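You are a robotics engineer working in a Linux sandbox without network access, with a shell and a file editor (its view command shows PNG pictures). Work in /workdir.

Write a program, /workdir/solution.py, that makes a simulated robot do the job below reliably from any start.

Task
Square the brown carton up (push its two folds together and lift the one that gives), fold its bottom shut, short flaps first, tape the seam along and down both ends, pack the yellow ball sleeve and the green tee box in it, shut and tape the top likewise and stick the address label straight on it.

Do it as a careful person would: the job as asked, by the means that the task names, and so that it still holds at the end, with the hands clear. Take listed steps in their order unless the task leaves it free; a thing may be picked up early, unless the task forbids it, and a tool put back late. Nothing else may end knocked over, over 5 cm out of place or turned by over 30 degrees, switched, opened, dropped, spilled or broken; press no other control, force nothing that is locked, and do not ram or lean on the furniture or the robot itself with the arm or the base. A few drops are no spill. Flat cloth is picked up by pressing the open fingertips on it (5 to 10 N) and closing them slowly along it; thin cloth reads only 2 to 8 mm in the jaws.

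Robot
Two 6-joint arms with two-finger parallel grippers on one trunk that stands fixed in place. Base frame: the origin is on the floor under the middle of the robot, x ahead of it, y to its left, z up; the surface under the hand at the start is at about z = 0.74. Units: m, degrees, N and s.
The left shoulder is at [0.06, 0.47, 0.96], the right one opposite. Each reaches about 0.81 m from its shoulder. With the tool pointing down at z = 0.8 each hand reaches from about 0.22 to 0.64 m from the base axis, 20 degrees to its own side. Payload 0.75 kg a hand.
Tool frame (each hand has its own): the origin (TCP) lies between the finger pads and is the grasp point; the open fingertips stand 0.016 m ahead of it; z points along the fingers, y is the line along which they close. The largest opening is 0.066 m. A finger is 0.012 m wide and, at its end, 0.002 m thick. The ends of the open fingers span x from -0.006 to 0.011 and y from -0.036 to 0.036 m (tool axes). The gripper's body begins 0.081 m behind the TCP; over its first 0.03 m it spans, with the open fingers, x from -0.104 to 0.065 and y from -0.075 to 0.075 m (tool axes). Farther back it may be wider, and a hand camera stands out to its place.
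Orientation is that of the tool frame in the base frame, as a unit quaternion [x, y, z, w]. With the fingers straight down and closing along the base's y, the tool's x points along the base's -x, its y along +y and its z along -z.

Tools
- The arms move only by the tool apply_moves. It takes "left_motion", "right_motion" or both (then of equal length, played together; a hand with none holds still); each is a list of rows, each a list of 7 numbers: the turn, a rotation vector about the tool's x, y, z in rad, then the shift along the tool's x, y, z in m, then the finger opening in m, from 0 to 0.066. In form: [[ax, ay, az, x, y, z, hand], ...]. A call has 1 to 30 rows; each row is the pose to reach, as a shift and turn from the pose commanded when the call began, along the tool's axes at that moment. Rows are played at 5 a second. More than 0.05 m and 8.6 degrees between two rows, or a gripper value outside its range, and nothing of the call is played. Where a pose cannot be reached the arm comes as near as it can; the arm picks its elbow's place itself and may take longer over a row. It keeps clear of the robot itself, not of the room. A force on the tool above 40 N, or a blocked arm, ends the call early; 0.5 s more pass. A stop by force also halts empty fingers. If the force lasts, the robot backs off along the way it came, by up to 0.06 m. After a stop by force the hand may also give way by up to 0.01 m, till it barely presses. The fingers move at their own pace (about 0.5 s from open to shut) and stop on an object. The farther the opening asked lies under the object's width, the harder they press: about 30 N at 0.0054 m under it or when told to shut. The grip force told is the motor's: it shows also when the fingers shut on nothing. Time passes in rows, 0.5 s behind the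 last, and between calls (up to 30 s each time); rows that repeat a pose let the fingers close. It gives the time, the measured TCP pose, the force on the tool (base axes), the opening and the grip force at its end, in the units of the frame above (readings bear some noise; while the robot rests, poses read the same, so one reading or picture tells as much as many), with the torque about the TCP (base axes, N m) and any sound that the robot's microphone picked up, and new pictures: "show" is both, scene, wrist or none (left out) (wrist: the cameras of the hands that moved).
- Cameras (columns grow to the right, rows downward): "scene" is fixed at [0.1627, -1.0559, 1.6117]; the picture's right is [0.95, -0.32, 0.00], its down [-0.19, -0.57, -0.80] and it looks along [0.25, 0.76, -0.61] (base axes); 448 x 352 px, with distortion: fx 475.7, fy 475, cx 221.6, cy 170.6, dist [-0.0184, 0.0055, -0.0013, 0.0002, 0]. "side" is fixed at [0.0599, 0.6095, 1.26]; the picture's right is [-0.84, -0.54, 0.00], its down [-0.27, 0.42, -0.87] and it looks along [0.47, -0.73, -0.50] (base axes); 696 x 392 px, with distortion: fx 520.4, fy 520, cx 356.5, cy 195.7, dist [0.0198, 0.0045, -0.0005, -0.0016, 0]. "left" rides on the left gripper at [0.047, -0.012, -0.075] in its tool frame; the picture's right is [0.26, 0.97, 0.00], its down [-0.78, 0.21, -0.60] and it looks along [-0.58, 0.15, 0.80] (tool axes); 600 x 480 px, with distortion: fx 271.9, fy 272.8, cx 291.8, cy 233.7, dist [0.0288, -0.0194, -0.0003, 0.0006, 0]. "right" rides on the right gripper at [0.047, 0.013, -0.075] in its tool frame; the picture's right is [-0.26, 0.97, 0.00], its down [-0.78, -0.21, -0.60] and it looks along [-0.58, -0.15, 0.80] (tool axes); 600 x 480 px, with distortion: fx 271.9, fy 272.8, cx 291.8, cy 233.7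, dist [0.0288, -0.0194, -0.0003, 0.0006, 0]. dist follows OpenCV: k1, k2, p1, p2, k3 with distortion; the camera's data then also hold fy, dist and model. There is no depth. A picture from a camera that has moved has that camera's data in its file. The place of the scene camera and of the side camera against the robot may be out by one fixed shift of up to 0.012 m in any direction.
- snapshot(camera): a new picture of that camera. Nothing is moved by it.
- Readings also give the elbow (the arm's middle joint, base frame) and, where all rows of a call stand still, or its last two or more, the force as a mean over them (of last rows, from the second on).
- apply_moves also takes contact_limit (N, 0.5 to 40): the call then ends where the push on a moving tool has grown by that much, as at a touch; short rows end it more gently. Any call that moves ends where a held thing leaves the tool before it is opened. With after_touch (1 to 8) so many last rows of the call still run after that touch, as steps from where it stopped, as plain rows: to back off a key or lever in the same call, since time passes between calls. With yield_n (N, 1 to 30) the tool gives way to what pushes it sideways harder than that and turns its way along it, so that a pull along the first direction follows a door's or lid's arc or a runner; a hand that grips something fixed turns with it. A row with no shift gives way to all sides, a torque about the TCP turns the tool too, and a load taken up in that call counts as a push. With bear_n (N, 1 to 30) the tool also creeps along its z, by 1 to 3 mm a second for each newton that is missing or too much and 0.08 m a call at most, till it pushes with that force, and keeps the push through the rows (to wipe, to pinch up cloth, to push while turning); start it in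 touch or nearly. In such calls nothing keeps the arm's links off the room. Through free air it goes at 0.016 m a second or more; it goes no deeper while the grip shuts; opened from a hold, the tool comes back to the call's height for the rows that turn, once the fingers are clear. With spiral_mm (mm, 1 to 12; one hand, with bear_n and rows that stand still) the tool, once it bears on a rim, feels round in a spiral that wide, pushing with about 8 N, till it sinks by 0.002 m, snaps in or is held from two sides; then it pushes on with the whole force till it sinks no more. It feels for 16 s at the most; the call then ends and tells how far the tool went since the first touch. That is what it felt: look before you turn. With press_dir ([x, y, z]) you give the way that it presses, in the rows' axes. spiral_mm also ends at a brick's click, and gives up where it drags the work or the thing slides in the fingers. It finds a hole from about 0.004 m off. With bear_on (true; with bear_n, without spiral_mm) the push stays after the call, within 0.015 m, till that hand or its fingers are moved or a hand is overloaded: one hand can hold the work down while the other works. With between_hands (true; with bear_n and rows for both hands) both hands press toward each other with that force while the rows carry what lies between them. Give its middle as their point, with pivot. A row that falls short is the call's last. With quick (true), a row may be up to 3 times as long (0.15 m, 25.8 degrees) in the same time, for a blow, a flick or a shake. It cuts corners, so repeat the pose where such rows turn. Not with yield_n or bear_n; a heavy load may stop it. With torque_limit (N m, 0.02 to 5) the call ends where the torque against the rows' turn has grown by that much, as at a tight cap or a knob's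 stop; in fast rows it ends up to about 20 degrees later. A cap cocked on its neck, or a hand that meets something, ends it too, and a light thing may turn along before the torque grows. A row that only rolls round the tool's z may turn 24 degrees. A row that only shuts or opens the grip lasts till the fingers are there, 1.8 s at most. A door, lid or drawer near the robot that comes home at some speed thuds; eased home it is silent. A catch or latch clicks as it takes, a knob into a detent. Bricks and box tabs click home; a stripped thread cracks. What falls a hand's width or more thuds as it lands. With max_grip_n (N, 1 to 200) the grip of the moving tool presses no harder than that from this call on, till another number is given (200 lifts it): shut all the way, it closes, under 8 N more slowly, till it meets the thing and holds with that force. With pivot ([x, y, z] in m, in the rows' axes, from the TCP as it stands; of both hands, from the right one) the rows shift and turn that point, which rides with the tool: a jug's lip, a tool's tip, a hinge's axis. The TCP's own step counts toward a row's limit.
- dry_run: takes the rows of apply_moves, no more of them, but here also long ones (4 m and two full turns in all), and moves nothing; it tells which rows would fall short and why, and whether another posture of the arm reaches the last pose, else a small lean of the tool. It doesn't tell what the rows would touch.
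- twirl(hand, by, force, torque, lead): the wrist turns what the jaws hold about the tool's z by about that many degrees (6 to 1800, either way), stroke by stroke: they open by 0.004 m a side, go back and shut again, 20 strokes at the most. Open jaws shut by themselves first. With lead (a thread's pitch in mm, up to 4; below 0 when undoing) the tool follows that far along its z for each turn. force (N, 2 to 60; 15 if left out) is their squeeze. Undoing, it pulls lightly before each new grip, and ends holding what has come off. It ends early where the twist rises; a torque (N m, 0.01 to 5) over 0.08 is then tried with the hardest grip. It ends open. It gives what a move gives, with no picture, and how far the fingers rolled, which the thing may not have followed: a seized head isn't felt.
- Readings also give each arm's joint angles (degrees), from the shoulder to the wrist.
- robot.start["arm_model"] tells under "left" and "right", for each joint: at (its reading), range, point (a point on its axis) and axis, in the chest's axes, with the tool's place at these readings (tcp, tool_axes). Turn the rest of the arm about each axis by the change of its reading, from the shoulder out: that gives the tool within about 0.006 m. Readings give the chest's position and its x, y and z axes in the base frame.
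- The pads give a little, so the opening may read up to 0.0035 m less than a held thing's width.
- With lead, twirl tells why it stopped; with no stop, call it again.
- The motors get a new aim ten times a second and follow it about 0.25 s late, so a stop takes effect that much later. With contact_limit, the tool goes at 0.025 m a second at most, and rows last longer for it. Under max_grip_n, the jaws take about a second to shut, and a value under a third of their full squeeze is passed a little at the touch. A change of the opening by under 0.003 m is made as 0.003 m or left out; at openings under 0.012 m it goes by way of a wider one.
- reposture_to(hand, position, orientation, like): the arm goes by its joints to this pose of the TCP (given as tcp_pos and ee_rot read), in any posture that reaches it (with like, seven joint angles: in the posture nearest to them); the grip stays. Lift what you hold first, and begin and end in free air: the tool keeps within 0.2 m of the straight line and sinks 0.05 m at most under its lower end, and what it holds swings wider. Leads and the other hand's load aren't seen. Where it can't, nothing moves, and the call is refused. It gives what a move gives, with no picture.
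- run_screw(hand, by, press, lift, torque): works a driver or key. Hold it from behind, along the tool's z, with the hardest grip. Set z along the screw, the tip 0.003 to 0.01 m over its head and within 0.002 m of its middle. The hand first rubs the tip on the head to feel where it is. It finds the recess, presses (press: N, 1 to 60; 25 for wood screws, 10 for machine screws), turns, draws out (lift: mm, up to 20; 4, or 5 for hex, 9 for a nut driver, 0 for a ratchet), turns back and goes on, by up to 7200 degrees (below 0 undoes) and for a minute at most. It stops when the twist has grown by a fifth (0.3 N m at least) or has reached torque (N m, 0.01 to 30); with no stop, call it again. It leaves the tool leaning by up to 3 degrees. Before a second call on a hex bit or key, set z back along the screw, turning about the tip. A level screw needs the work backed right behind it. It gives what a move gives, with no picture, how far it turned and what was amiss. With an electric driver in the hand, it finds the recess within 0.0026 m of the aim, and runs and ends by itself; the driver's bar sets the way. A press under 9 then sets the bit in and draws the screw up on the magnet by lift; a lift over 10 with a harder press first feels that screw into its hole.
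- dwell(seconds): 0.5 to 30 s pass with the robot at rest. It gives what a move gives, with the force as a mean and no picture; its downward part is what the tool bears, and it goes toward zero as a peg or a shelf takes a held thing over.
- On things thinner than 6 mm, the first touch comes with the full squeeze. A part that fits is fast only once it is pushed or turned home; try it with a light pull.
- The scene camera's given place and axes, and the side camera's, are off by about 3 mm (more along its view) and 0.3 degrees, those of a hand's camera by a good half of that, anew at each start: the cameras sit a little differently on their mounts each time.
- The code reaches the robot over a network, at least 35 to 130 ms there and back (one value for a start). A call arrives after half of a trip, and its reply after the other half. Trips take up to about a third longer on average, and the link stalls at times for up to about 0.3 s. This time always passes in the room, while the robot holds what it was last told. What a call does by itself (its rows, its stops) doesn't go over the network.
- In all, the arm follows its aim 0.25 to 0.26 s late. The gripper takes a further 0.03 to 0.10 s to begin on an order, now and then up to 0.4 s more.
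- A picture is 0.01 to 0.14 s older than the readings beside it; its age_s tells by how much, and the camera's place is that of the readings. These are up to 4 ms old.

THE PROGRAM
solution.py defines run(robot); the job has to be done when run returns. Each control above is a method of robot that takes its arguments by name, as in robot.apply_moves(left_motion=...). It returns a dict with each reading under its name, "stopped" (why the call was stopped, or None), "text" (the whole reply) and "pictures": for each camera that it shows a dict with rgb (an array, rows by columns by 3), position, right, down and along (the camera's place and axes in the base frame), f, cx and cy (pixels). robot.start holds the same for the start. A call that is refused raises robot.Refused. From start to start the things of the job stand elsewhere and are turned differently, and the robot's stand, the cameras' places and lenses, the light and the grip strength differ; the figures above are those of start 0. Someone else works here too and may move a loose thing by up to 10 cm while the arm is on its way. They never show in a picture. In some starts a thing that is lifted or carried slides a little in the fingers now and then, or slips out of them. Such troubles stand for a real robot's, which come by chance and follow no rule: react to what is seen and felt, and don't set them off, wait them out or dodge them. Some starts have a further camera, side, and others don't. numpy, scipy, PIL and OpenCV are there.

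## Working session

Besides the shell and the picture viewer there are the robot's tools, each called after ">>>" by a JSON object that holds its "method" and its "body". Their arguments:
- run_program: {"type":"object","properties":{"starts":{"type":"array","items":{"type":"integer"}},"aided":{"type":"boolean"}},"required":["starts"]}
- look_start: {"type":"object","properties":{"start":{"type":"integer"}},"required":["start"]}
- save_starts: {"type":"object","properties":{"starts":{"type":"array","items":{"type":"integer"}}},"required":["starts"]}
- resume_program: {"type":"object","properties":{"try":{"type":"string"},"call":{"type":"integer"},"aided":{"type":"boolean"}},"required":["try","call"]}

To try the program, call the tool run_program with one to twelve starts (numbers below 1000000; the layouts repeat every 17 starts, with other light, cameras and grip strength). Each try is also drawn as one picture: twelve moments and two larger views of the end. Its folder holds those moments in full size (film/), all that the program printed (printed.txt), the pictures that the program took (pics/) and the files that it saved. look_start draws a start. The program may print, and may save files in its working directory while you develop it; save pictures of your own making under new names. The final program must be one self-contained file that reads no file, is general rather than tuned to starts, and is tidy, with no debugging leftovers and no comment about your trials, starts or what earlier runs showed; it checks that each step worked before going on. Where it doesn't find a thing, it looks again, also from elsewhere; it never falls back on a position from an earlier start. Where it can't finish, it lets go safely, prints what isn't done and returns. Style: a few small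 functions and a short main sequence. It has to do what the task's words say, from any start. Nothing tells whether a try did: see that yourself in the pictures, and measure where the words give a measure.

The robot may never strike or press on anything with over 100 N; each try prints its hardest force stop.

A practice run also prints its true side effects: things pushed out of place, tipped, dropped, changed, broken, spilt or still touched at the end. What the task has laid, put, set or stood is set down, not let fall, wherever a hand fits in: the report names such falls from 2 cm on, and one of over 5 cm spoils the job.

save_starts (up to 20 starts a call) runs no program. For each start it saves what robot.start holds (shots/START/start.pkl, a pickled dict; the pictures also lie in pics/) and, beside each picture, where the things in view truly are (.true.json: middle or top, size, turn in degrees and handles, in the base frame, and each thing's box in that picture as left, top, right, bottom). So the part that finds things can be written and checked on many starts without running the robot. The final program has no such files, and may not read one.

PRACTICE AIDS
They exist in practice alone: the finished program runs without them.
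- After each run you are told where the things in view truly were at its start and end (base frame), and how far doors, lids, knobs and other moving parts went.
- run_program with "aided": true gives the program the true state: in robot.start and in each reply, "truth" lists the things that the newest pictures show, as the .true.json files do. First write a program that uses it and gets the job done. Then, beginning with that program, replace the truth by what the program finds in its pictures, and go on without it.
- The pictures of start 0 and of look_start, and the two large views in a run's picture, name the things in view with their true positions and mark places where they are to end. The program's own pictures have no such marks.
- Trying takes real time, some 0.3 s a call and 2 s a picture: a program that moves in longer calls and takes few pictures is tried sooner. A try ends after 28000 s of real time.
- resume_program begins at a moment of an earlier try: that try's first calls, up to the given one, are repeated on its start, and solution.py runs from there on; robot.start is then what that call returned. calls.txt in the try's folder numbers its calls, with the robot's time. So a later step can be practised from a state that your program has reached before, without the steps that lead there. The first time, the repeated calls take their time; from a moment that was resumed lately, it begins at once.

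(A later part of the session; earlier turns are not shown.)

```bash
cd /workdir/dev; cat kin.py mot.py
```

```text
from itertools import product

import numpy as np
import cv2
from scipy.spatial.transform import Rotation as Rot

SIDES = ("left", "right")
SIGN = {"left": -1.0, "right": 1.0}
SHOULDER = {"left": np.array([0.06, 0.47, 0.96]), "right": np.array([0.06, -0.47, 0.96])}
Q_LO = np.radians([-175, -104, 2, -175, -105, -175])
Q_HI = np.radians([175, 70, 178, 175, 126, 175])
TABLE = 0.74
X, Y, Z = np.eye(3)
OPEN = 0.066


def unit(v):
    v = np.asarray(v, float)
    return v / np.linalg.norm(v)


def rot(axis, deg):
    return Rot.from_rotvec(unit(axis) * np.radians(deg)).as_matrix()


def pose(p, R=np.eye(3)):
    T = np.eye(4)
    T[:3, :3], T[:3, 3] = R, p
    return T


def inv(T):
    return pose(-T[:3, :3].T @ T[:3, 3], T[:3, :3].T)


def at(T, p):
    return np.asarray(p, float) @ T[:3, :3].T + T[:3, 3]


def axes(z, x=None, y=None):
    z = unit(z)
    if y is None:
        y = np.cross(z, x)
    y = unit(y - z * np.dot(y, z))
    return np.column_stack([np.cross(y, z), y, z])


def rotvec(R):
    return Rot.from_matrix(R).as_rotvec()


def angle(A, B):
    return np.degrees(np.linalg.norm(rotvec(A[:3, :3].T @ B[:3, :3])))


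def blend(A, B, s):
    R = A[:3, :3] @ Rot.from_rotvec(s * rotvec(A[:3, :3].T @ B[:3, :3])).as_matrix()
    return pose((1 - s) * A[:3, 3] + s * B[:3, 3], R)


def rz(a):
    c, s = np.cos(a), np.sin(a)
    return np.array([[c, -s, 0], [s, c, 0], [0, 0, 1]])


def ry(a):
    c, s = np.cos(a), np.sin(a)
    return np.array([[c, 0, s], [0, 1, 0], [-s, 0, c]])


def fk(side, q, chain=False):
    s = SIGN[side]
    R = rz(s * q[0]) @ ry(q[1])
    elbow = SHOULDER[side] + R @ [0.0595, 0, 0.3]
    R = R @ ry(q[2])
    wrist = elbow + 0.3 * R[:, 2]
    R = R @ rz(s * q[3]) @ ry(q[4]) @ rz(s * q[5])
    T = pose(wrist + 0.2 * R[:, 2], R)
    return (T, elbow, wrist) if chain else T


def ik_all(side, T):
    s = SIGN[side]
    w = T[:3, 3] - 0.2 * T[:3, 2] - SHOULDER[side]
    upper, bend = np.hypot(0.0595, 0.3), np.arctan2(0.0595, 0.3)
    d = np.linalg.norm(w)
    c = (d * d - upper ** 2 - 0.09) / (0.6 * upper)
    if abs(c) > 1:
        return []
    g = np.arccos(c)
    q2 = np.arctan2(np.hypot(w[0], w[1]), w[2]) - np.arctan2(0.3 * np.sin(g), upper + 0.3 * c) - bend
    yaw, q3 = np.arctan2(w[1], w[0]), g + bend
    M = (rz(yaw) @ ry(q2 + q3)).T @ T[:3, :3]
    out = []
    for f in (1, -1):
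        q5 = f * np.arccos(np.clip(M[2, 2], -1, 1))
        q4, q6 = np.arctan2(f * M[1, 2], f * M[0, 2]), np.arctan2(f * M[2, 1], -f * M[2, 0])
        q = np.array([s * yaw, q2, q3, s * q4, q5, s * q6])
        if np.all(q >= Q_LO) and np.all(q <= Q_HI):
            out.append(q)
    return out


def ik(side, T, near):
    found = ik_all(side, T)
    return min(found, key=lambda q: np.abs(q - near).sum()) if found else None


class Failed(Exception):
    """A step that did not work out."""


def moved(T, d):
    return pose(T[:3, 3] + d, T[:3, :3])


def tool(tip, z, x=None, y=None):
    """The tool pose with its fingertips at `tip`."""
    R = axes(z, x, y)
    return pose(tip - 0.016 * R[:, 2], R)


def tilt(d, deg):
    """Straight down, leaning by so many degrees toward the level direction d."""
    return unit(d) * np.sin(np.radians(deg)) - Z * np.cos(np.radians(deg))


def heading(deg):
    return np.array([np.cos(np.radians(deg)), np.sin(np.radians(deg)), 0])


def bearing(v):
    return np.degrees(np.arctan2(v[1], v[0]))


def steps(A, goals, step=0.025, turn=6.0):
    out = []
    for B in goals:
        n = int(np.ceil(max(np.linalg.norm((A - B)[:3, 3]) / step, angle(A, B) / turn, 1)))
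        out += [blend(A, B, (k + 1) / n) for k in range(n)]
        A = B
    return out


def joint_lag(side, q, way, load, push):
    """How far each joint rests from its command: last moved that `way`, carrying `load` kg, pushing with that force."""
    def work(q):
        T, elbow, wrist = fk(side, q, True)
        weight = 9.8 * (1.1 * elbow[2] + 0.9 * wrist[2] + 0.9 * (T[2, 3] - 0.09 * T[2, 2]))
        return np.array([weight, T[:3, 3] @ (push + 9.8 * load * Z)])
    own, outer = np.array([work(q) - work(q + 1e-4 * u) for u in np.eye(6)]).T / 1e-4
    friction = [0.1, 0.12, 0.2, 0.22, 0.22, 0.2] + np.abs(own) * [0, 0.06, 0.055, 0, 0, 0]
    return np.radians(own * [0, 0.106, 0.105, 0.5, 0.33, 0] + outer * [0.72, 0.17, 0.17, 0.55, 0.4, 0.5] - way * friction)


def block(lo, hi):
    return pose((np.array(lo) + hi) / 2), np.abs(np.array(hi) - lo) / 2


def carried(T, boxes):
    return [(T @ B, half) for B, half in boxes]


def gap(these, those):
    """How far apart two lists of boxes are at least; below 0 where they overlap."""
    (A, ha), (B, hb) = ([np.array(part) for part in zip(*boxes)] for boxes in (these, those))
    t = np.einsum("aij,abi->abj", A[:, :3, :3], B[None, :, :3, 3] - A[:, None, :3, 3])
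    a, b = np.nonzero(np.linalg.norm(np.maximum(np.abs(t) - ha[:, None], 0), axis=2) - np.linalg.norm(hb, axis=1) < 0.1)
    R = np.einsum("nij,nik->nkj", A[a, :3, :3], B[b, :3, :3])
    ways = np.concatenate([np.broadcast_to(np.eye(3), R.shape), R, *[np.cross(e, R) for e in np.eye(3)]], 1)
    ways = ways / (np.linalg.norm(ways, axis=2, keepdims=True) + 1e-9)
    apart = np.abs(ways @ t[a, b, :, None]) - np.abs(ways) @ ha[a, :, None] - np.abs(ways @ R.transpose(0, 2, 1)) @ hb[b, :, None]
    return np.where(np.abs(ways).max(2) > 0.5, apart[..., 0], -1).max(1).min(initial=0.1)


BODY = [block([-0.022, -0.075, -0.072], [0.022, 0.075, -0.1]), block([0.022, -0.03, -0.073], [0.065, 0.03, -0.1]),
        block([-0.115, -0.035, -0.09], [-0.04, 0.035, -0.137]), block([-0.03, -0.03, -0.1], [0.03, 0.03, -0.22])]


def fingers(width):
    return [block([-x, s * width / 2, z0], [x, s * (width / 2 + y), z1]) for s in (1, -1)
            for x, y, z0, z1 in ((0.01, 0.006, 0.016, -0.005), (0.018, 0.015, -0.005, -0.03), (0.026, 0.024, -0.03, -0.072))]


def limbs(side, q):
    """The forearm and the upper arm, as boxes."""
    _, elbow, wrist = fk(side, q, True)
    return [(pose((a + b) / 2, axes(b - a, y=np.cross(b - a, Z + 1e-3 * X))), np.array([0.03, 0.03, np.linalg.norm(b - a) / 2 + 0.02]))
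            for a, b in ((elbow, wrist), (SHOULDER[side], elbow))]


def travelled(a, b):
    """How far a part of the arm may move between two sets of joint angles."""
    return np.abs(b - a) @ [0.6, 0.6, 0.45, 0.22, 0.22, 0.15]


def postures(side, path):
    """The ways in which an arm can follow a path: how awkward each is, and its joint angles."""
    poses = steps(path[0], path[1:], 0.025, 10)
    for first in ik_all(side, path[0]):
        qs = [first]
        for T in poses:
            qs.append(ik(side, T, qs[-1]))
            if qs[-1] is None or np.abs(qs[-1] - qs[-2]).max() > 0.8:
                break
        else:
            qs = np.array(qs)
            room = np.minimum(qs - Q_LO, Q_HI - qs).min(0) - [0, 0, 0.2, 0, 0, 0]
            if room.min() > 0.1:
                tight = np.maximum(0.35 - np.r_[room, np.abs(qs[:, 4]).min()], 0)
                yield 20 * tight @ tight + 0.03 * np.abs(qs[:, [3, 5]]).max(0).sum(), qs


class Arm:
    """One arm. Poses are true ones; `offset` is what its joint readings lack."""

    def __init__(self, rig, side):
        self.rig, self.side = rig, side
        self.offset, self.mount, self.load, self.cargo = np.zeros(6), np.eye(4), 0.0, []
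        self.way, self.push, self.pushed = np.zeros(6), np.zeros(3), np.zeros(3)
        self.sent = self.read
        self.goal = self.q
        self.grip = OPEN if self.width > 0.06 else 0.0

    def reading(self, name):
        return self.rig.last[f"{self.side}_{name}"]

    read = property(lambda self: pose(self.reading("tcp_pos"), Rot.from_quat(self.reading("ee_rot")).as_matrix()))
    q = property(lambda self: np.radians(np.delete(self.reading("joint angles"), 2)) + self.offset)
    tcp = property(lambda self: fk(self.side, self.q) @ inv(fk(self.side, self.q - self.offset)) @ self.read)
    aim = property(lambda self: fk(self.side, self.goal))
    width = property(lambda self: self.reading("width"))
    force = property(lambda self: np.array(self.reading("wrist_force")))

    def joints(self, path, q=None):
        q, out = self.goal if q is None else q, []
        for T in path:
            q = ik(self.side, T, q)
            if q is None:
                raise Failed(f"the {self.side} hand cannot reach {T[:3, 3].round(3)}")
            out.append(q)
        return out

    def commands(self, qs):
        """The poses to ask for, so that the arm gets to these joint angles in spite of sag and friction."""
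        out, way, q0 = [], self.way, self.goal
            way = np.clip(way + (q - q0) / 0.003, -1, 1)
            push = self.pushed + (self.push - self.pushed) * (k + 1) / len(qs)
            out.append((q, way, fk(self.side, q - self.offset - joint_lag(self.side, q, way, self.load, push))))
            q0 = q
        return out

    def move(self, *goals, grip=None, step=0.025, turn=6.0, **options):
        grips = None if grip is None else {self: grip}
        return self.rig.play({self: self.joints(steps(self.aim, goals, step, turn))}, grips, **options)

    def shift(self, d, **options):
        return self.move(moved(self.aim, d), **options)

    def touch(self, d, limit=5.0):
        return self.shift(d, step=0.005, contact_limit=limit)

    def jaws(self, width, **options):
        return self.rig.play({self: [self.goal] * 2}, {self: width}, **options)

    def repose(self, q):
        way = np.sign(q - self.goal)
        T = fk(self.side, q - self.offset - joint_lag(self.side, q, way, self.load, self.push))
        try:
            self.rig.last = self.rig.robot.reposture_to(
                hand=self.side, position=T[:3, 3].tolist(), orientation=Rot.from_matrix(T[:3, :3]).as_quat().tolist(),
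                like=np.insert(np.degrees(q - self.offset), 2, 0).tolist())
            self.sent, self.goal, self.way, self.pushed = T, q, way, self.push
        except self.rig.robot.Refused:
            print("refused", np.degrees(self.goal).round(), np.degrees(q).round())
            if np.abs(q - self.goal).max() < 0.1:
                raise Failed(f"the {self.side} arm finds no way")
            self.repose((self.goal + q) / 2)
            self.repose(q)

    def shape(self, q=None):
        q = self.goal if q is None else q
        return carried(fk(self.side, q), BODY + fingers(self.width) + self.cargo) + limbs(self.side, q)

    def obstacles(self, without=()):
        other = self.rig.arms[self.side == "left"]
        return [box for name, boxes in self.rig.world.items() if name not in without for box in boxes] + other.shape()

    def room(self, qs, boxes, whole=False):
        """How near the arm comes to the boxes; the fingers and what they hold count only if `whole`."""
        hand = BODY + (fingers(self.width) + self.cargo if whole else [])
        return gap([box for q in qs for box in carried(fk(self.side, q), hand) + limbs(self.side, q)[:1]], boxes)

    def choose(self, make, options, boxes=None, penalty=lambda *option: 0.0, margin=0.012):
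        """The option whose path, make(*option), is easiest and clearest; gives it with its first joint angles."""
        boxes = self.obstacles() if boxes is None else boxes
        found = [(cost + penalty(*o), o, qs) for o in options for cost, qs in postures(self.side, make(*o))]
        best = np.inf, None, None, None
        for cost, option, qs in sorted(found, key=lambda f: f[0]):
            if cost >= best[0]:
                break
            room = self.room(qs, boxes)
            cost += 2 * (max(margin - room, 0) / margin) ** 2
            if cost < best[0]:
                best = cost, option, qs[0], room
        if best[1] is None:
            raise Failed(f"the {self.side} hand cannot reach {make(*options[0])[-1][:3, 3].round(3)}")
        print("choose", self.side, np.round(best[1], 3), "cost %.2f room %.0f" % (best[0], best[3] * 1000), np.degrees(best[2]).round())
        return best[1], best[2]

    def route(self, q):
        """Joint angles to pass on the way to q, round whatever is in the way."""
        boxes, rng = self.obstacles(), np.random.default_rng(0)
        ends = [(end, self.room([end], boxes, True) - 0.002) for end in (self.goal, q)]

        def clear(a, b):
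            gone, way = 0.0, travelled(a, b) + 1e-9
            while True:
                p = a + (b - a) * min(gone / way, 1)
                room = self.room([p], boxes, True)
                if room < min(0.03, *[first + 0.07 * travelled(p, end) for end, first in ends]):
                    return False
                if gone >= way:
                    return True
                gone += max(0.025, room)

        trees = [[self.goal]], [[q]]
        for trial in range(3000):
            grown, other = trees[trial % 2], trees[1 - trial % 2]
            path = grown[rng.integers(len(grown))]
            if trial:
                step = rng.uniform(0.1, 0.9) * (rng.normal(size=6) * [0.5, 0.3, 0.3, 0.7, 0.7, 0.7] - [0, 0.3, 0.1, 0, 0, 0])
                via = np.clip(path[-1] + step, Q_LO + [0, 0.9, 0.3, 0.1, 0.1, 0.1], Q_HI - [0, 0.1, 0.5, 0.1, 0.1, 0.1])
                if not clear(via, path[-1]):
                    continue
                path = path + [via]
                grown.append(path)
            rest = min(other, key=lambda p: travelled(p[-1], path[-1]))
            if clear(path[-1], rest[-1]):
                path, short = (path + rest[::-1])[::1 - 2 * (trial % 2)], [self.goal]
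                while len(path) > 1:
                    path = path[next(k for k in range(len(path) - 1, 0, -1) if k == 1 or clear(path[0], path[k])):]
                    short.append(path[0])
                print("travel", self.side, trial, len(short), np.round([e[1] for e in ends], 3))
                return short
        raise Failed(f"the {self.side} arm finds no free way")

    def travel(self, q):
        route = self.route(q)
        for a, b in zip(route, route[1:]):
            n = int(np.abs(b - a).max() / 1.3) + 1
            for k in range(n):
                self.repose(a + (b - a) * (k + 1) / n)

    def press(self, force, T):
        """Press on what lies at T with this force, wherever along the force it turns out to be; gives that offset."""
        self.push, way, offset = force, unit(force), np.zeros(3)
        for _ in range(6):
            self.move(*[moved(T, offset)] * 2, step=0.005)
            sunk = (self.tcp - self.aim)[:3, 3] @ way
            offset = offset + sunk * way
            if abs(sunk) < 0.0015:
                break
        return offset

    def begin(self, make, options=((),), **rules):
        """Go to the start of the best of the paths; gives its option."""
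        option, q = self.choose(make, list(options), **rules)
        self.travel(q)
        return option

    def look(self):
        view = View(self.rig.picture(self.side), self.read, self.width)
        view.T, view.tcp = self.tcp @ inv(self.read) @ view.T @ self.mount, self.tcp
        return view


class Rig:
    def __init__(self, robot):
        self.robot, self.last = robot, robot.start
        self.world = {"table": [block([0, -2, 0], [2, 2, TABLE])], "stand": [block([-0.3, -0.6, 0], [0.19, 0.6, 0.83])]}
        self.arms = self.left, self.right = Arm(self, "left"), Arm(self, "right")

    def picture(self, camera):
        self.shot = self.robot.snapshot(camera=camera)
        return self.shot["pictures"][camera]

    def play(self, paths, grips=None, **options):
        """Play joint paths (arm: list of joint angles) together; gives the reason of a stop, or None."""
        n = max(map(len, paths.values()))
        plan = {arm: arm.commands(list(qs) + [qs[-1]] * (n - len(qs))) for arm, qs in paths.items()}
        widths = {arm: np.broadcast_to((grips or {}).get(arm, arm.grip), n) for arm in paths}
        rows = {arm: [] for arm in paths}
        for i in range(n):
            before = {arm: rows[arm][-1][2] if rows[arm] else arm.sent for arm in paths}
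            parts = max(len(steps(before[arm], [plan[arm][i][2]], 0.048, 8.3)) for arm in paths)
            for arm in paths:
                q, way, T = plan[arm][i]
                rows[arm] += [(q, way, blend(before[arm], T, (k + 1) / parts), widths[arm][i]) for k in range(parts)]
        for i in range(0, len(next(iter(rows.values()))), 30):
            motion = {}
            for arm in paths:
                deltas = [(inv(arm.sent) @ T, w) for _, _, T, w in rows[arm][i:i + 30]]
                motion[arm.side + "_motion"] = [np.r_[rotvec(D[:3, :3]), D[:3, 3], w].tolist() for D, w in deltas]
            self.last = self.robot.apply_moves(**motion, **options)
            why = stopped = self.last["stopped"]
            short = [key.split()[0] for key in self.last if "out of reach" in key]
            for arm in paths:
                arm.goal, arm.way, arm.sent, arm.grip = rows[arm][i:i + 30][-1]
                arm.pushed = arm.push
                if stopped:
                    arm.goal, arm.way, arm.push, arm.pushed = arm.q, np.zeros(6), np.zeros(3), np.zeros(3)
                    arm.sent = arm.commands([arm.q])[0][2] if "row's line" in stopped else arm.read
                if arm.side in short:
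                    print("SHORT", arm.side, self.last["text"][-500:])
                    arm.goal, why = arm.q, "out of reach"
                    arm.repose(arm.goal)
            if why:
                print("STOP", why[:100])
                return why

    def heard(self, sound):
        return any(sound in line for line in self.last["text"].splitlines() if line.startswith("heard"))

    def both(self, *pairs, step=0.025, turn=6.0, grips=None, **options):
        """Move the hands together through pairs of poses (left, right)."""
        paths = [self.left.aim], [self.right.aim]
        for pair in pairs:
            n = max(len(steps(path[-1], [T], step, turn)) for path, T in zip(paths, pair))
            for path, T in zip(paths, pair):
                path += [blend(path[-1], T, (k + 1) / n) for k in range(n)]
        return self.play({arm: arm.joints(path[1:]) for arm, path in zip(self.arms, paths)}, grips, **options)


CAM = {s: pose([0.047, 0.0125 * SIGN[s], -0.075],
               axes([-0.58, -0.15 * SIGN[s], 0.80], x=[-0.26 * SIGN[s], 0.97, 0])) for s in SIDES}
```

```bash
cd /workdir/dev; cat box.py aid.py hack.py standup.py
```

```text
LENGTH, WIDTH, HEIGHT, FLAP, CARD = 0.21, 0.15, 0.101, 0.0755, 0.003


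class Carton:
    """T lies at its middle, x along the seam, z to the upper flaps. Its sides are 0 and 1 (+x, -x), 2 and 3 (+y, -y)."""

    def __init__(self, T, skew=90.0, upper=(0, 0, 0, 0), lower=(0, 0, 0, 0)):
        self.T, self.skew, self.upper, self.lower = T, skew, list(upper), list(lower)

    def wall(self, side):
        """A frame at the middle of a wall's inner face: x along it, y inward."""
        e = heading(self.skew)
        p, d = ((LENGTH / 2 * X, e), (-LENGTH / 2 * X, -e), (WIDTH / 2 * e, -X), (-WIDTH / 2 * e, X))[side]
        return self.T @ pose(p, axes(Z, x=d))

    def hinge(self, side, fold=0.0, up=1):
        """A flap's frame: x along its crease, z along the flap to its end, y to its inner side."""
        return self.wall(side) @ pose(up * (HEIGHT / 2 - 0.004 * (side < 2)) * Z, rot(Y, 90 - 90 * up) @ rot(X, -fold))

    def boxes(self, without=None):
        out = []
        for side, half in enumerate((WIDTH / 2, WIDTH / 2, LENGTH / 2, LENGTH / 2)):
            out += carried(self.wall(side), [block([-half, -CARD, -HEIGHT / 2], [half, 0, HEIGHT / 2])])
            flap = [block([0.004 * (side < 2) - half, -CARD, 0], [half - 0.004 * (side < 2), 0, FLAP])]
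            out += carried(self.hinge(side, self.lower[side], -1), flap)
            if side != without:
                out += carried(self.hinge(side, self.upper[side]), flap)
        return out


LOG = open("log.txt", "w")
np.set_printoptions(suppress=True, linewidth=200)
KNOWN = {13: ([0.78, 0.81, -0.69, -0.96, -2.52, 4.66], [-0.61, 0.43, -0.93, 1.72, 1.03, -1.19])}


def print(*a):
    import builtins
    builtins.print(*a, file=LOG, flush=True)


def known(r, k):
    for arm, o in zip((r.left, r.right), KNOWN[k]):
        arm.offset = np.radians(o); arm.goal = arm.q


def truth(r, name):
    for src in (getattr(r, "shot", {}), r.last, r.robot.start):
        for t in src.get("truth", []):
            if t["name"] == name:
                return t


def tcarton(r):
    """Box frame (x along the front wall to the left fold, y front to back, z bottom to top), if square."""
    d = {t["name"][13:]: t for t in r.last["truth"] if t["name"].startswith("brown carton")}
    H = -unit(next(d[n + " wall"]["axis"] for n in ("right", "back", "left") if n + " wall" in d))
    L = unit(next(k * np.array(d[n + " flap"]["axis"]) for n, k in (("front bottom", 1), ("front top", -1), ("back bottom", -1), ("back top", 1)) if n + " flap" in d))
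    R = axes(H, x=L)
    return pose(np.array(d[""]["centre"]) + 0.0765 * R[:, 1], R)


def tstate(r, tag=""):
    d = {t["name"]: t for t in r.last.get("truth", [])}
    a = lambda n: "%4s" % (round(d["brown carton " + n]["now"], 1 if "wall" in n else None) if "brown carton " + n in d else "-")
    c = d.get("brown carton", {})
    print(tag, "t=%.0f" % r.last["time"], "walls", a("right wall"), a("left wall"),
          "| bot LRFB", *[a(w + " bottom flap") for w in ("left", "right", "front", "back")],
          "| top", *[a(w + " top flap") for w in ("left", "right", "front", "back")], c.get("centre"), c.get("yaw"), c.get("tilt"))


def rep(a, tag=""):
    T, C = a.tcp, a.aim
    print(tag, a.side[0], "pos", T[:3, 3].round(3), "err", ((T - C)[:3, 3] * 1000).round(0),
          np.degrees(rotvec(T[:3, :3] @ C[:3, :3].T)).round(0), "F", a.force.round(0), "w", a.width, "q", np.degrees(a.q).round(0))


DATA = []
_play = Rig.play


def _logged(self, paths, grips=None, **o):
    why = _play(self, paths, grips, **o)
    if not why and "bear_n" not in o:
        for a in paths:
            DATA.append(dict(side=a.side, qc=ik(a.side, a.sent, a.q), q=a.q - a.offset, F=a.force, M=np.array(a.reading("ft_torque")), way=a.way, load=a.load))
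        import pickle; pickle.dump(DATA, open("data.pkl", "wb"))
    return why


Rig.play = _logged


_init = Rig.__init__


def _saved(self, robot):
    import pickle
    if type(robot).__name__ != "R":
        open("begin.txt", "w").write(repr({k: v for k, v in robot.start.items() if k != "pictures"}))
    _init(self, robot)


Rig.__init__ = _saved


def tworld(r):
    for src in (r.robot.start, r.last, getattr(r, "shot", {})):
        for t in src.get("truth", []):
            if t["name"] in ("yellow ball sleeve", "green tee box", "label feeder", "red tape gun", "address label"):
                r.world[t["name"]] = [(pose(t["centre"], rot(Z, t["yaw"])), np.array(t["size"]) / 2)]
    r.world["leaflet"] = [block([0.76, -0.5, 0.74], [0.95, 0.3, 1.005])]


def tstand(r):
    """The standing carton's frame (x to the left, z up), its skew, and its upper and lower flaps."""
    look(r); B = tcarton(r); th = wall(r)
    d = {t["name"][13:]: t for t in r.last["truth"] if t["name"].startswith("brown carton")}
    c = at(B, [-0.075 / np.tan(np.radians(th)) * np.sin(np.radians(th)), -0.075 + 0.075 * np.sin(np.radians(th)), 0])
    up = np.sign(B[2, 2]); sx = np.sign(B[1, 0])
    C = pose(c, axes(up * B[:3, 2], x=sx * B[:3, 0]))
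    sy = np.sign(C[:3, 1] @ B[:3, 1])
    skew = 180 - th if sx * sy > 0 else th
    names = ["left", "right"][::int(sx)] + ["back", "front"][::int(sy)]
    ang = lambda w: [d.get(f"{n} {w} flap", {}).get("now", 0) for n in names]
    upper, lower = (ang("top"), ang("bottom"))[::int(up)]
    box = Carton(C, skew, upper, lower)
    tworld(r); r.world["carton"] = box.boxes()
    return box


def again(r, box):
    return box if type(r.robot).__name__ == "R" else tstand(r)


def quiet(f):
    return lambda r, *a: a[-1] if type(r.robot).__name__ == "R" else f(r, *a)


SEEN = {}


def park(r, name, to):
    a = r.left
    r.picture('scene'); t = truth(r, name)
    d = heading(t["yaw"])
    c = np.array(t["centre"])
    if d @ (c - SHOULDER[a.side]) < 0: d = -d
    for k in (0, 10, 20, 30):
        T = pose([c[0], c[1], 0.762], axes(tilt(c * [1, 1, 0] - SHOULDER[a.side] * [1, 1, 0], k), x=-d))
        T = pose([c[0], c[1], 0.762], axes(tilt(d, k), x=-d))
        q = ik(a.side, moved(T, 0.1 * Z), a.q)
        if q is not None and q[2] > 0.5: break
    a.goto(moved(T, 0.1 * Z)); a.move(T, grip=OPEN); rep(a)
    a.jaws(0, max_grip_n=15); rep(a); a.shift(0.1 * Z)
    T2 = pose([to[0], to[1], T[2, 3] + 0.002], T[:3, :3])
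    a.move(moved(T2, 0.1 * Z)); a.move(T2); a.jaws(OPEN, max_grip_n=200); a.shift(0.12 * Z)


def drag(r, d):
    a = r.right
    B = tcarton(r)
    T = tool(at(B, [-0.075, -0.065, 0]), -Z, x=-X)
    a.goto(moved(T, 0.1 * Z)); a.move(moved(T, 0.01 * Z)); a.move(moved(T, -0.002 * Z), step=0.005); rep(a, "press")
    a.shift(d, step=0.01, bear_n=10); print(r.last["text"].splitlines()[-2:]); rep(a, "dragged"); a.shift(0.1 * Z); tstate(r)


def look(r, tag=""):
    r.picture("side"); SEEN.update({t["name"]: t for t in r.last.get("truth", []) + r.shot["truth"]}); r.last["truth"] = list(SEEN.values()); tstate(r, tag)


def wall(r):
    return [t["now"] for t in r.last["truth"] if t["name"] in ("brown carton left wall", "brown carton right wall")][0]


def stop_left(r, B):
    L, H = B[:3, 0], B[:3, 2]
    return tool(at(B, [0.105, -0.075, 0]) + 0.001 * L - 0.003 * Z, tilt(-L, 45), H)


def fold_at(B, th):
    t = np.radians(th)
    return at(B, [-0.105 - 0.15 * np.cos(t), -0.075 + 0.15 * np.sin(t), 0])


def open_up(r):
    le, ri = r.left, r.right
    look(r); B = tcarton(r)
    L = B[:3, 0]
    TL = stop_left(r, B)
    TR = lambda th: tool(fold_at(B, th) - 0.005 * L + 0.001 * Z, tilt(L, 38), -L)
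    le.goto(moved(TL, 0.12 * Z)); ri.goto(moved(TR(0), 0.12 * Z)); le.jaws(0)
    r.both((moved(TL, 0.02 * Z + 0.012 * L), moved(TR(0), 0.02 * Z - 0.012 * L)))
    r.both((moved(TL, 0.012 * L), moved(TR(0), -0.012 * L)), step=0.005)
    r.both((TL, TR(0)), step=0.005)
    le.push, ri.push = -22 * L, 22 * L
    r.play({le: [le.goal] * 5, ri: [ri.goal] * 5}); tstate(r); rep(le); rep(ri)
    ri.move(*[TR(th) for th in (3, 6, 10, 20)], step=0.005); tstate(r, 20); rep(ri)
    for th, f in ((40, 12), (60, 10), (75, 10), (88, 6)):
        d = unit(at(B, [0.105, -0.075, 0]) - fold_at(B, th) - 0.05 * Z)
        le.push, ri.push = -f * L * (d @ L), f * d
        r.both((TL, TR(th)), step=0.01); tstate(r, th)
    rep(le); rep(ri)
    B = tcarton(r); L, H = B[:3, 0], B[:3, 2]
    le.push, ri.push = np.zeros(3), 2 * L - 11 * Z
    r.play({le: [le.goal] * 3, ri: [ri.goal] * 3}); tstate(r, "held"); rep(ri)
    le.shift(0.02 * L + 0.01 * Z, step=0.005)
    top = tool(fold_at(B, wall(r)) + 0.16 * L + 0.003 * Z, tilt(-L, 35), L)
    le.shift(0.03 * L + 0.1 * Z); le.goto(moved(top, 0.06 * Z + 0.03 * L)); le.jaws(OPEN); le.move(moved(top, 0.012 * Z))
    le.push = -10 * Z; le.move(moved(top, 0.003 * Z), step=0.003); tstate(r, "left on top"); rep(le)
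    ri.push = np.zeros(3); ri.shift(0.015 * Z, step=0.005); tstate(r, "right off")


def bend(r, top, hold, first=False):
    le, ri = r.left, r.right
    B = tcarton(r); th0 = wall(r)
    L, H = B[:3, 0], B[:3, 2]
    TR = lambda th: tool(fold_at(B, th) + 0.04 * L + 0.005 * Z, tilt(L, 20), -L)
    ri.move(moved(TR(th0), 0.012 * Z))
    ri.push = -10 * Z; ri.move(TR(th0), step=0.003); tstate(r, "right on top"); rep(ri)
    if first:
        le.push = np.zeros(3); le.shift(0.02 * Z, step=0.005); le.shift(0.15 * L + 0.06 * Z); tstate(r, "left off")
    for th in list(range(int(th0) + 10, top, 10)) + [top]:
        ri.push = 1 * L - (10 if th < 105 else 6 if th < 115 else 3) * Z
        ri.move(TR(th), step=0.01); tstate(r, th)
    rep(ri); r.picture("side")
    if hold: robot_wait(r, hold)
    ri.push = np.zeros(3)
    ri.move(*[TR(th) for th in range(top, 79, -5)], step=0.01); tstate(r, "back")
    ri.shift(0.03 * Z); look(r, "released")


def robot_wait(r, s):
    r.last = r.robot.dwell(seconds=s)


def flip(r, B, goal, th=90.0):
    """Take the carton at B by its end walls and set it down at goal."""
    le, ri = r.arms
    u = unit(B[2, :3] + goal[2, :3])
    flip_x = 1.0 if B[1, 0] > 0 else -1.0
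    g = np.radians(30)
    G = [tool(s * 0.1110 * X, -s * X * np.cos(g) - u * np.sin(g), -u) for s in (flip_x, -flip_x)]
    hold = lambda T, out=0.0: [T @ moved(Gk, s * out * X) for Gk, s in zip(G, (flip_x, -flip_x))]
    sh = moved(B, -0.075 / np.tan(np.radians(th)) * B[:3, 0])
    high = [pose(np.r_[T[:2, 3], 0.93], T[:3, :3]) for T in (sh, goal)]
    path = [moved(sh, 0.08 * Z), sh] + high + [goal]
    for k, arm in enumerate(r.arms):
        arm.goto(hold(path[0], 0.04)[k], *[hold(T)[k] for T in steps(path[0], path[1:], 0.1, 15)]); arm.jaws(OPEN)
    r.both(hold(sh, 0.04)); r.both(hold(sh, 0.003), step=0.01)
    d = flip_x * B[:3, 0]
    le.push, ri.push = -9 * d, 9 * d
    r.both(hold(sh, 0.001), hold(sh, 0.0), hold(sh, 0.0)); rep(le); rep(ri); tstate(r, "gripped")
    for T in steps(sh, [high[0]], 0.03):
        r.both(hold(T), step=0.015); tstate(r, "lift"); rep(le); rep(ri); r.picture("side")
    for T in steps(high[0], [high[1]], 0.05, 15):
        r.both(hold(T)); tstate(r, "turn"); rep(le); rep(ri)
    pass; tstate(r, "turned"); rep(le); rep(ri); r.picture("side")
    r.both(hold(moved(goal, 0.002 * Z)), step=0.01); tstate(r, "down")
    le.push = ri.push = np.zeros(3)
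    r.both(hold(moved(goal, 0.002 * Z), 0.03), step=0.005); r.both(hold(moved(goal, 0.15 * Z), 0.06)); look(r, "let go")


def stand(x, y, up=-1, flaps=True, yaw=90):
    return pose([x, y, TABLE + (0.1257 if flaps else 0.0535)], axes(up * Z, x=heading(yaw)))


def best_goto(arm, make):
    """make(k) gives a path for k = +-1; go to the start of the easier one."""
    cs = [posture(arm.side, make(k))[0] for k in (1, -1)]
    k = 1 if cs[0] <= cs[1] else -1
    arm.goto(*make(k))
    return k


def stand_up(r, B, th, goal):
    a = r.right
    edge = np.array([-0.15 / np.tan(np.radians(th)), 0.15 * np.sin(np.radians(th)) - 0.0735, -0.1255])
    def hand(T, pitch, depth=0.028, psi=20, k=1):
        z = rot(X, pitch) @ rot(Y, psi) @ Z
        return T @ tool(edge + depth * z, z, y=k * rot(X, pitch) @ Y)
    up = lambda T, h: pose(np.r_[T[:2, 3], h], T[:3, :3])
    best = None
    for k in (1, -1):
        path = [hand(B, 15, -0.04, k=k), hand(B, 15, k=k), hand(up(blend(B, goal, 0.4), 0.93), 0, k=k), hand(up(goal, 0.91), 0, k=k), hand(goal, 0, k=k)]
        c, q = posture(a.side, path); print(k, c, q is not None and np.degrees(q).round())
        if best is None or c < best[0]: best = c, path
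    path = best[1]
    a.goto(moved(path[0], 0.06 * Z), *path); a.jaws(0.04); a.move(path[0]); r.picture("right"); a.move(path[1], step=0.015); rep(a); look(r, "at flap")
    a.jaws(0); rep(a); look(r, "gripped")
    for T in path[2:]:
        a.move(T, step=0.012, turn=4); rep(a); look(r); print(tcarton(r).round(3)[:3])
    a.jaws(0.03); a.shift(0.06 * Z); look(r, "let go"); print(tcarton(r).round(3)[:3])
```

```bash
cd /workdir/dev; cat fold.py gun.py pack.py e3.py
```

```text
HOME = np.radians([15, -5, 90, 0, 85, 0])


def around(arm, box, side=None):
    return arm.obstacles(["carton"]) + box.boxes(side)


def on_top_edge(x, lean, k, back=0.0, depth=0.028):
    """The tool's pose in a flap's frame, its jaws over the flap's end."""
    z = rot(Y, lean) @ -Z
    return tool(np.array([x, -CARD / 2, FLAP - depth]) - back * z, z, y=k * Y)


def on_side_edge(end, lean, k, back=0.0, radius=0.06, depth=0.023):
    """The tool's pose in a long flap's frame, its jaws over the flap's side edge."""
    z = rot(Y, end * lean) @ -Z
    return tool(np.array([end * (LENGTH / 2 - depth), -CARD / 2, radius]) - back * z, z, y=k * Y)


def grip_flap(arm, T):
    arm.jaws(0.035)
    arm.move(T, step=0.015)
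    arm.jaws(0)
    if arm.width < 0.001:
        raise Failed("a flap was missed")


def let_go(arm, back=0.06, width=0.035):
    arm.jaws(width)
    arm.move(arm.aim @ pose(-back * Z), step=0.015)


def crease(r, box, side):
    """Break a short flap's crease by bending it in the jaws; it then keeps the walls from racking."""
    arm, first = r.arms[side], box.upper[side]
    bent = lambda x, lean, k, to, folds: [moved(box.hinge(side, a), 0.002 * Z) @ on_top_edge(x, lean, k) for a in folds]
    make = lambda *o: [box.hinge(side, first) @ on_top_edge(*o[:3], 0.06), *bent(*o, np.linspace(first, o[3], 4))]
    o = arm.begin(make, product((-0.035, 0, 0.035), (-30, -15, 0, 15, 30), (1, -1), (42, 48)), boxes=around(arm, box, side),
                  penalty=lambda x, lean, k, to: (lean / 90) ** 2 - to / 25 + 3, margin=0.012)
    grip_flap(arm, box.hinge(side, first) @ on_top_edge(*o[:3]))
    arm.move(*bent(*o, np.linspace(first, o[3], 12)), *bent(*o, np.linspace(o[3], 20, 5)))
    box.upper[side] = 20
    let_go(arm); tstate(r, "creased")
    r.world["carton"] = box.boxes()


def hold(r, arm, box, goal):
    """Take the near long flap and slide the carton to the goal."""
    x = 0.07 * SIGN[arm.side]
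    G = lambda *o: inv(box.T) @ box.hinge(2, box.upper[2]) @ on_top_edge(x, *o)
    o = arm.begin(lambda *o: [box.T @ G(*o, 0.06), box.T @ G(*o), goal @ G(*o)], product(SIGN[arm.side] * np.array([15, 30, 45]), (1, -1)),
                  penalty=lambda lean, k: ((abs(lean) - 35) / 60) ** 2)
    grip_flap(arm, box.T @ G(*o))
    arm.move(moved(goal @ G(*o), 0.002 * Z), step=0.01)
    arm.move(goal @ G(*o))
    box.T = goal
    r.world["carton"] = box.boxes()


def push_short(r, box, side, to, radius=0.056):
    """Push a short flap over with the shut fingertips, close to the wall that is held; gives the way back."""
    arm, near, first = r.arms[side], 1 - 2 * side, box.upper[side]

    def path(o, folds, off=0.0):
        sway, lean, k = o
        z = rot(Y, sway) @ tilt(Y, lean)
        return [box.hinge(side) @ tool(rot(X, -a) @ np.array([0.042 * near, -CARD - 0.002 - off, radius]), z, x=k * X) for a in folds]

    o = arm.begin(lambda *o: path(o, [first], 0.045) + path(o, np.linspace(first, to, 5)),
                  product((-30, -15, 0, 15, 30), (15, 30), (1, -1)), boxes=around(arm, box, side))
    arm.jaws(0)
    arm.move(*path(o, [first], 0.008))
    arm.move(*path(o, np.linspace(first, to, 28)), step=0.005); look(r, "pushed")
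    box.upper[side] = 90
    r.world["carton"] = box.boxes()
    return path(o, np.linspace(to, 50, 8)) + path(o, [40], 0.04)


def pinch_short(r, box, side, depth=0.026):
    """Pinch a short flap toward its wall, so that it stays down."""
    arm, near = r.arms[side], 1 - 2 * side
    hand = lambda x, sway, k, y, z: box.hinge(side) @ tool(np.array([-near * x, y, z]), rot(Y, near * sway) @ -Z, x=k * X)
    make = lambda *o: [hand(*o, 0.018, 0.07), hand(*o, 0.018, -depth), hand(*o, 0.0, -depth)]
    o = arm.begin(make, product((0.015, 0.03, 0.04, 0.05), (10, 20, 30), (1, -1)), boxes=around(arm, box, side), margin=0.02)
    above, wide, narrow = make(*o)
    arm.jaws(OPEN)
    arm.move(wide, step=0.008); tstate(r, "down"); rep(arm)
    arm.move(*[blend(wide, narrow, s) for s in (0.25, 0.5, 0.75)], grip=[0.055, 0.045, 0.035])
    arm.move(narrow, narrow, grip=0.009); tstate(r, "pinch"); print(arm.width)
    arm.move(*[blend(narrow, wide, s) for s in (0.5, 1, 1)], grip=[0.04, 0.055, 0.055])
    arm.move(above)
    box.upper[side] = 90
    r.world["carton"] = box.boxes()
    look(r, "short done")


def crease_long(r, box, side, bend=78, goal=None):
    """The right hand takes a long flap by its side edge and bends it over; it keeps hold."""
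    arm, first, end = r.right, box.upper[side], 1 if side == 2 else -1
    bent = lambda o, folds: [box.hinge(side, a) @ on_side_edge(end, *o) for a in folds]
    o = arm.begin(lambda *o: [box.hinge(side, first) @ on_side_edge(end, *o, 0.06), *bent(o, np.linspace(first, bend, 4))],
                  product((60, 75, 90, 105), (1, -1)), boxes=around(arm, box, side), penalty=lambda lean, k: ((lean - 90) / 60) ** 2)
    grip_flap(arm, bent(o, [first])[0]); tstate(r, "gripped")
    if goal is not None:
        box.T = goal
        arm.move(*bent(o, [first]), step=0.01)
    arm.move(*bent(o, np.linspace(first, bend, 16))); look(r, "bent"); rep(arm)
    box.upper[side] = bend - 5
    r.world["carton"] = box.boxes()
    return lambda to: bent(o, np.linspace(bend, to, 6))


def shut(r, box, station):
    le, ri = r.arms
    hold(r, le, box, station)
    crease(r, box, 1)
    ri.move(*push_short(r, box, 1, 110), step=0.01)
    box.upper[1] = 56
    pinch_short(r, box, 1)
    hold(r, ri, box, station)
    let_go(le)
    back = push_short(r, box, 0, 99)
    let_go(ri); look(r, "left holds short")
    ri.move(*crease_long(r, box, 3)(35)); let_go(ri)
    box.upper[3] = 30
    le.move(*back, step=0.01); look(r, "left off"); le.travel(HOME)
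    box = again(r, box)
    ri.move(*crease_long(r, box, 2, goal=station)(62)); box.upper[2] = 60
    box = again(r, box)
    hand = lambda lean, k, y, z: box.T @ tool(np.array([0.065, y, HEIGHT / 2 + z]), tilt(-X, lean), y=k * Y)
    make = lambda *o: [hand(*o, y, z) for y, z in ((-0.027, 0.1), (-0.027, 0.058), (-0.004, 0.047), (0.002, 0.028), (0, 0.003))]
    o = le.begin(make, product((30, 40, 45), (1, -1)), boxes=around(le, box), penalty=lambda lean, k: 1 - lean / 100)
    path = make(*o)
    le.jaws(OPEN)
    le.move(*path[1:3], step=0.008); tstate(r, "over")
    le.push = -6 * Z
    le.move(path[3], step=0.004); look(r, "half"); rep(le)
    let_go(ri, width=0.025); tstate(r, "right off")
    le.push = -16 * Z
    le.move(path[4], step=0.004); look(r, "pressed"); rep(le)
    box.upper[2:] = 90, 90
    r.world["carton"] = box.boxes()


def aimed(side, target, z, x, distance):
    """The tool pose, with these axes, that has the target in the upper middle of its camera's picture."""
    R = axes(z, x=x)
    ray = R @ CAM[side][:3, :3] @ unit([0, -0.42, 1])
    return pose(target - distance * ray - R @ CAM[side][:3, 3], R)


ROLLER, ROLLER_R = np.array([0.1415, -0.0505, 0]), 0.012
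GUN = [block([-0.153, -0.027, -0.016], [-0.033, -0.007, 0.016]), block([-0.016, -0.043, -0.029], [0.09, 0.063, 0.029]),
       block([0.09, -0.063, -0.029], [0.154, -0.02, 0.029])]


def take_gun(r, G):
    """Take the gun by the front of its handle, so that the handle's end comes to bear on the hand."""
    arm, grip = r.right, tool(np.array([-0.046, -0.017, -0.016]), tilt(X, 34), x=-X)
    r.world["gun"] = carried(G, GUN)
    r.world.pop("red tape gun", None)
    arm.begin(lambda: [moved(G @ grip, 0.07 * Z), G @ grip], margin=0.002)
    arm.jaws(0.045); arm.move(G @ grip, step=0.01)
    arm.jaws(0); rep(arm)
    arm.load, arm.cargo = 0.45, carried(inv(grip), GUN)
    del r.world["gun"]
    arm.shift(0.12 * Z, step=0.01)
    return grip


def rolling(box, grip, x, z, lean=0.0):
    """The tool's pose with the roller's axis x along the seam and z above the carton's top."""
    R = rot(Y, lean) @ axes(Y, x=-Z)
    return box.T @ pose(np.array([x, 0, HEIGHT / 2 + CARD + z]) - R @ ROLLER, R) @ grip


def tgrip(r, tag=""):
    if type(r.robot).__name__ == "R": return tool(np.array([-0.046, -0.017, -0.016]), tilt(X, 37), x=-X)
    """The tool's pose in the gun's frame, from the truth."""
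    t = truth(r, "red tape gun"); T = r.right.tcp
    c, h = np.array(t["centre"]), np.array(t["handles"][0])
    d = unit(c - h); y0 = -T[:3, 1] * TSIGN
    y = unit(y0 - d * (y0 @ d)); n = np.cross(d, y)
    R = rot(n, -np.degrees(np.arctan2(17, 93))) @ np.column_stack([d, y, n])
    G = pose(c, R); g = inv(G) @ T
    print(tag, "roller", (at(G, ROLLER) * 1000).round(0), "grip", (g[:3, 3] * 1000).round(0), "z", g[:3, 2].round(2), "F", r.right.force.round(0),
          "M", np.round(r.right.reading("ft_torque"), 2), "w", r.right.width, "err", ((T - r.right.aim)[:3, 3] * 1000).round(0), truth(r, "brown carton")["centre"], [l for l in r.last["text"].splitlines() if "heard" in l])
    return g


def put_gun(r, G, grip):
    arm = r.right
    r.world.pop("gun", None)
    arm.begin(lambda: [moved(G @ grip, 0.1 * Z), G @ grip])
    arm.move(moved(G @ grip, 0.012 * Z)); r.picture("scene"); print(truth(r, "red tape gun"))
    arm.load = 0.0
    arm.move(moved(G @ grip, 0.002 * Z), step=0.003); rep(arm)
    arm.jaws(0.045); arm.cargo = []
    arm.shift(0.08 * Z); r.picture("scene"); print(truth(r, "red tape gun"))
    r.world["gun"] = carried(G, GUN)


def peek(arm, target, zs, distance=0.16):
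    make = lambda z, k: [aimed(arm.side, target, zs[z], k * Z + 0.01 * X, distance)]
    arm.begin(make, product(range(len(zs)), (1, -1)))
    return arm.look()


TSIGN = -1


def tape_strip(r, box, grip, start=-0.045, end=0.03):
    """Roll tape up the right end wall, over its edge and along the seam to beyond the middle, and cut it."""
    arm, wall, ahead = r.right, -LENGTH / 2 - CARD - ROLLER_R, box.T[:3, 0]

    def hand(x, z, lean=0.0, press=0.0):
        T = rolling(box, grip, x, z, lean)
        return pose(T[:3, 3], rot(box.T[:3, 1], -press) @ T[:3, :3])

    def go(tag, *T, step=0.005):
        arm.move(*T, step=step); r.picture("scene"); tgrip(r, tag)

    arm.begin(lambda: [hand(wall - 0.04, 0.02), hand(wall, start, 8), hand(wall, start, 8, 18), hand(wall, 0.012), hand(end, 0.012), hand(end, 0.11, -25)])
    r.picture("scene"); grip = tgrip(r)
    arm.move(hand(wall - 0.02, start, 8))
    arm.push = 4 * ahead
    for press in (8, 11, 14, 17, 20):
        go("press %d" % press, hand(wall, start, 8, press))
        if r.heard("rip"):
            break
    go("up", hand(wall, start, 8, press + 2), hand(wall, 0.002, 8, press + 2), step=0.003)
    arm.push = np.zeros(3)
    go("corner", hand(wall - 0.003, 0.004, 8, 0), hand(wall, 0.026, 4))
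    grip = tgrip(r)
    arm.move(hand(wall + 0.024, 0.024), hand(wall + 0.024, 0.016), step=0.005)
    off = arm.press(-9 * Z, hand(wall + 0.024, 0.012)); r.picture("scene"); tgrip(r, "top %.1f" % (off[2] * 1000))
    go("roll", moved(hand(-0.04, 0.012), off), step=0.008)
    go("roll", moved(hand(end, 0.012), off), step=0.008)
    arm.push = np.zeros(3)
    go("cut", hand(end, 0.04), hand(end, 0.11, -25), step=0.01)
    return tgrip(r)


def hold_shut(r, box):
    """The left hand presses on both long flaps."""
    arm = r.left
    hand = lambda lean, k, z: box.T @ tool(np.array([0.065, 0, HEIGHT / 2 + CARD + z]), tilt(-X, lean), y=k * Y)
    o = arm.begin(lambda *o: [hand(*o, 0.04), hand(*o, 0.0)], product((30, 40, 45), (1, -1)), penalty=lambda lean, k: 1 - lean / 100)
    arm.jaws(OPEN); arm.move(hand(*o, 0.008))
    arm.push = -14 * Z
    arm.move(*[hand(*o, 0.003)] * 3); rep(arm)


def lift_off(arm):
    arm.push = np.zeros(3)
    arm.shift(0.015 * Z, step=0.005)
    arm.move(arm.aim @ pose(-0.04 * Z))


def on_wall(T, side, roll, lean, k, out=0.0, height=0.0):
    """The open fingertips against the middle of a wall of the carton at T."""
    R = rot(Y, roll) @ rot(X, -lean)
    tip = np.array([0, -CARD - out - 0.007 * abs(np.sin(np.radians(lean))), height])
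    return Carton(T).wall(side) @ tool(tip, R @ Y, y=k * R @ X)


def carry(r, box, sides, path, leans, options, height=0.0, force=6.0):
    """Squeeze the carton between the hands and lead it along the path; `leans` scale the tools' lean on the way."""
    hands = []
    for arm, side in zip(r.arms, sides):
        hand = lambda o, i, out=0.0, side=side: on_wall(path[i], side, o[0], o[1] * leans[i], o[2], out, height)
        o = arm.begin(lambda *o: [hand(o, 0, 0.04), *[hand(o, i) for i in range(len(path))], hand(o, -1, 0.04)], options,
                      boxes=arm.obstacles(["carton"]), penalty=lambda roll, lean, k: abs(roll) / 200 + abs(lean - 40) / 100)
        arm.jaws(OPEN)
        hands.append(lambda i, out=0.0, hand=hand, o=o: hand(o, i, out))
    r.both([hand(0, 0.004) for hand in hands], step=0.01)
    for i in [0, *range(len(path))]:
        for arm, side in zip(r.arms, sides):
            arm.push = force * Carton(path[i]).wall(side)[:3, 1]
        r.both([hand(i) for hand in hands], step=0.012, turn=4); look(r, "carry")
        if len(path) > 7: rep(r.left); rep(r.right); print(tcarton(r)[:3].round(3).tolist())
    r.left.push = r.right.push = np.zeros(3)
    r.both([hand(-1, 0.006) for hand in hands], step=0.003)
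    r.both([hand(-1, 0.04) for hand in hands], step=0.01); look(r, "let go")
    box.T = path[-1]
    r.world["carton"] = box.boxes()
    for arm in r.arms:
        arm.travel(HOME)


def turn(r, box, station, by):
    """Turn the shut carton on the table by one stroke."""
    goal = pose([*station, box.T[2, 3]], rot(Z, by) @ box.T[:3, :3])
    path = [blend(box.T, goal, s) for s in np.linspace(0, 1, int(abs(by) / 25) + 2)]
    left = max(range(4), key=lambda side: Carton(blend(box.T, goal, 0.5)).wall(side)[:3, 1] @ -Y)
    carry(r, box, (left, left ^ 1), path, [1] * len(path), list(product((-45, -22, 0, 22, 45), (30, 45, 60), (1, -1))), height=0.012)


def flip(r, box, station):
    """Turn the carton over, about its seam."""
    high = lambda a: pose([*station, 0.925], rot(Y, a) @ rot(Z, 90))
    turns = np.linspace(0, 180, 7)
    path = [box.T, *map(high, turns), pose([*station, TABLE + HEIGHT / 2 + CARD + 0.003], high(180)[:3, :3])]
    carry(r, box, (0, 1), path, [1, *np.cos(np.radians(turns)), -1], list(product((0,), (11,), (1, -1))), height=-0.008, force=10)


SLEEVE, TEES = np.array([0.135, 0.046, 0.046]), np.array([0.095, 0.05, 0.03])
FLOOR = -0.045


def tthing(r, name):
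    r.picture("scene"); t = truth(r, name)
    return pose(t["centre"], rot(Z, t["yaw"]))


def pack(r, arm, box, name, size, x, roll, incline):
    """Lay one of the goods across the carton's floor. The hand only fits in leaning, with its fingers near the far wall."""
    grip = tool(np.array([size[0] / 2 - 0.016, 0, size[2] / 2 - 0.016]), tilt(X, 32 - incline), x=-X)
    T = tthing(r, name)
    r.world.pop(name)
    lying = lambda k: T @ pose(0 * Z, rot(Z, k)) @ grip
    k, = arm.begin(lambda k: [moved(lying(k), 0.07 * Z), lying(k)], [(0,), (180,)])
    arm.jaws(OPEN); arm.move(lying(k), step=0.012)
    arm.jaws(0, max_grip_n=15); rep(arm)
    arm.cargo = carried(inv(grip), [(np.eye(4), size / 2)])
    arm.shift(0.08 * Z, step=0.015); r.picture("side"); print(truth(r, name))

    def inside(x, z, yaw=0.0, roll=0.0, y=-0.052):
        R = rot(Z, yaw) @ rot(Y, -roll) @ axes(Z, x=-Y) @ rot(Y, -incline)
        tip = rot(Z, yaw) @ [0, y, 0] + [x, 0, FLOOR + z]
        return box.T @ pose(tip, R) @ pose(0 * Z, grip[:3, :3]) @ pose(-0.016 * Z)

    way = lambda yaw: [inside(0, 0.25, yaw), inside(0, 0.175, yaw), inside(0, 0.165), inside(x, 0.1, 0, roll), inside(x, 0.05, 0, roll)]
    yaw, = arm.begin(way, [(50,), (-50,)] if size[0] > 0.1 else [(0,)])
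    for T in way(yaw)[1:]:
        arm.move(T, step=0.015)
    r.picture(arm.side)
    print(arm.touch(-0.025 * Z, 7)); rep(arm); r.picture("side"); r.picture("scene"); r.picture(arm.side); print(truth(r, name), truth(r, "brown carton")["centre"])
    print("tip over floor", at(inv(box.T), at(arm.tcp, 0.016 * Z))[2] - FLOOR)
    arm.jaws(size[1] + 0.008, max_grip_n=200); arm.cargo = []
    r.picture(arm.side); print(truth(r, name))
    arm.move(inside(x, 0.1, 0, roll), inside(0, 0.15), inside(0, 0.15) @ pose(-0.06 * Z), step=0.015)


def run(robot):
    r = Rig(robot); known(r, 13)
    le, ri = r.arms
    ri.repose(ri.goal)
    box = tstand(r)
    le.move(moved(le.aim, 0.05 * Z), moved(le.aim, [0, -0.015, 0.11]), moved(le.aim, [0, -0.015, 0.11]) @ pose(-0.06 * Z), step=0.015)
    pack(r, le, box, "green tee box", TEES, -0.023, 0, 12)
    le.travel(HOME)
    box = again(r, box)
    shut(r, box, pose([0.42, -0.03, 0.792], axes(Z, x=Y)))
    r.picture("scene"); r.picture("left")
```

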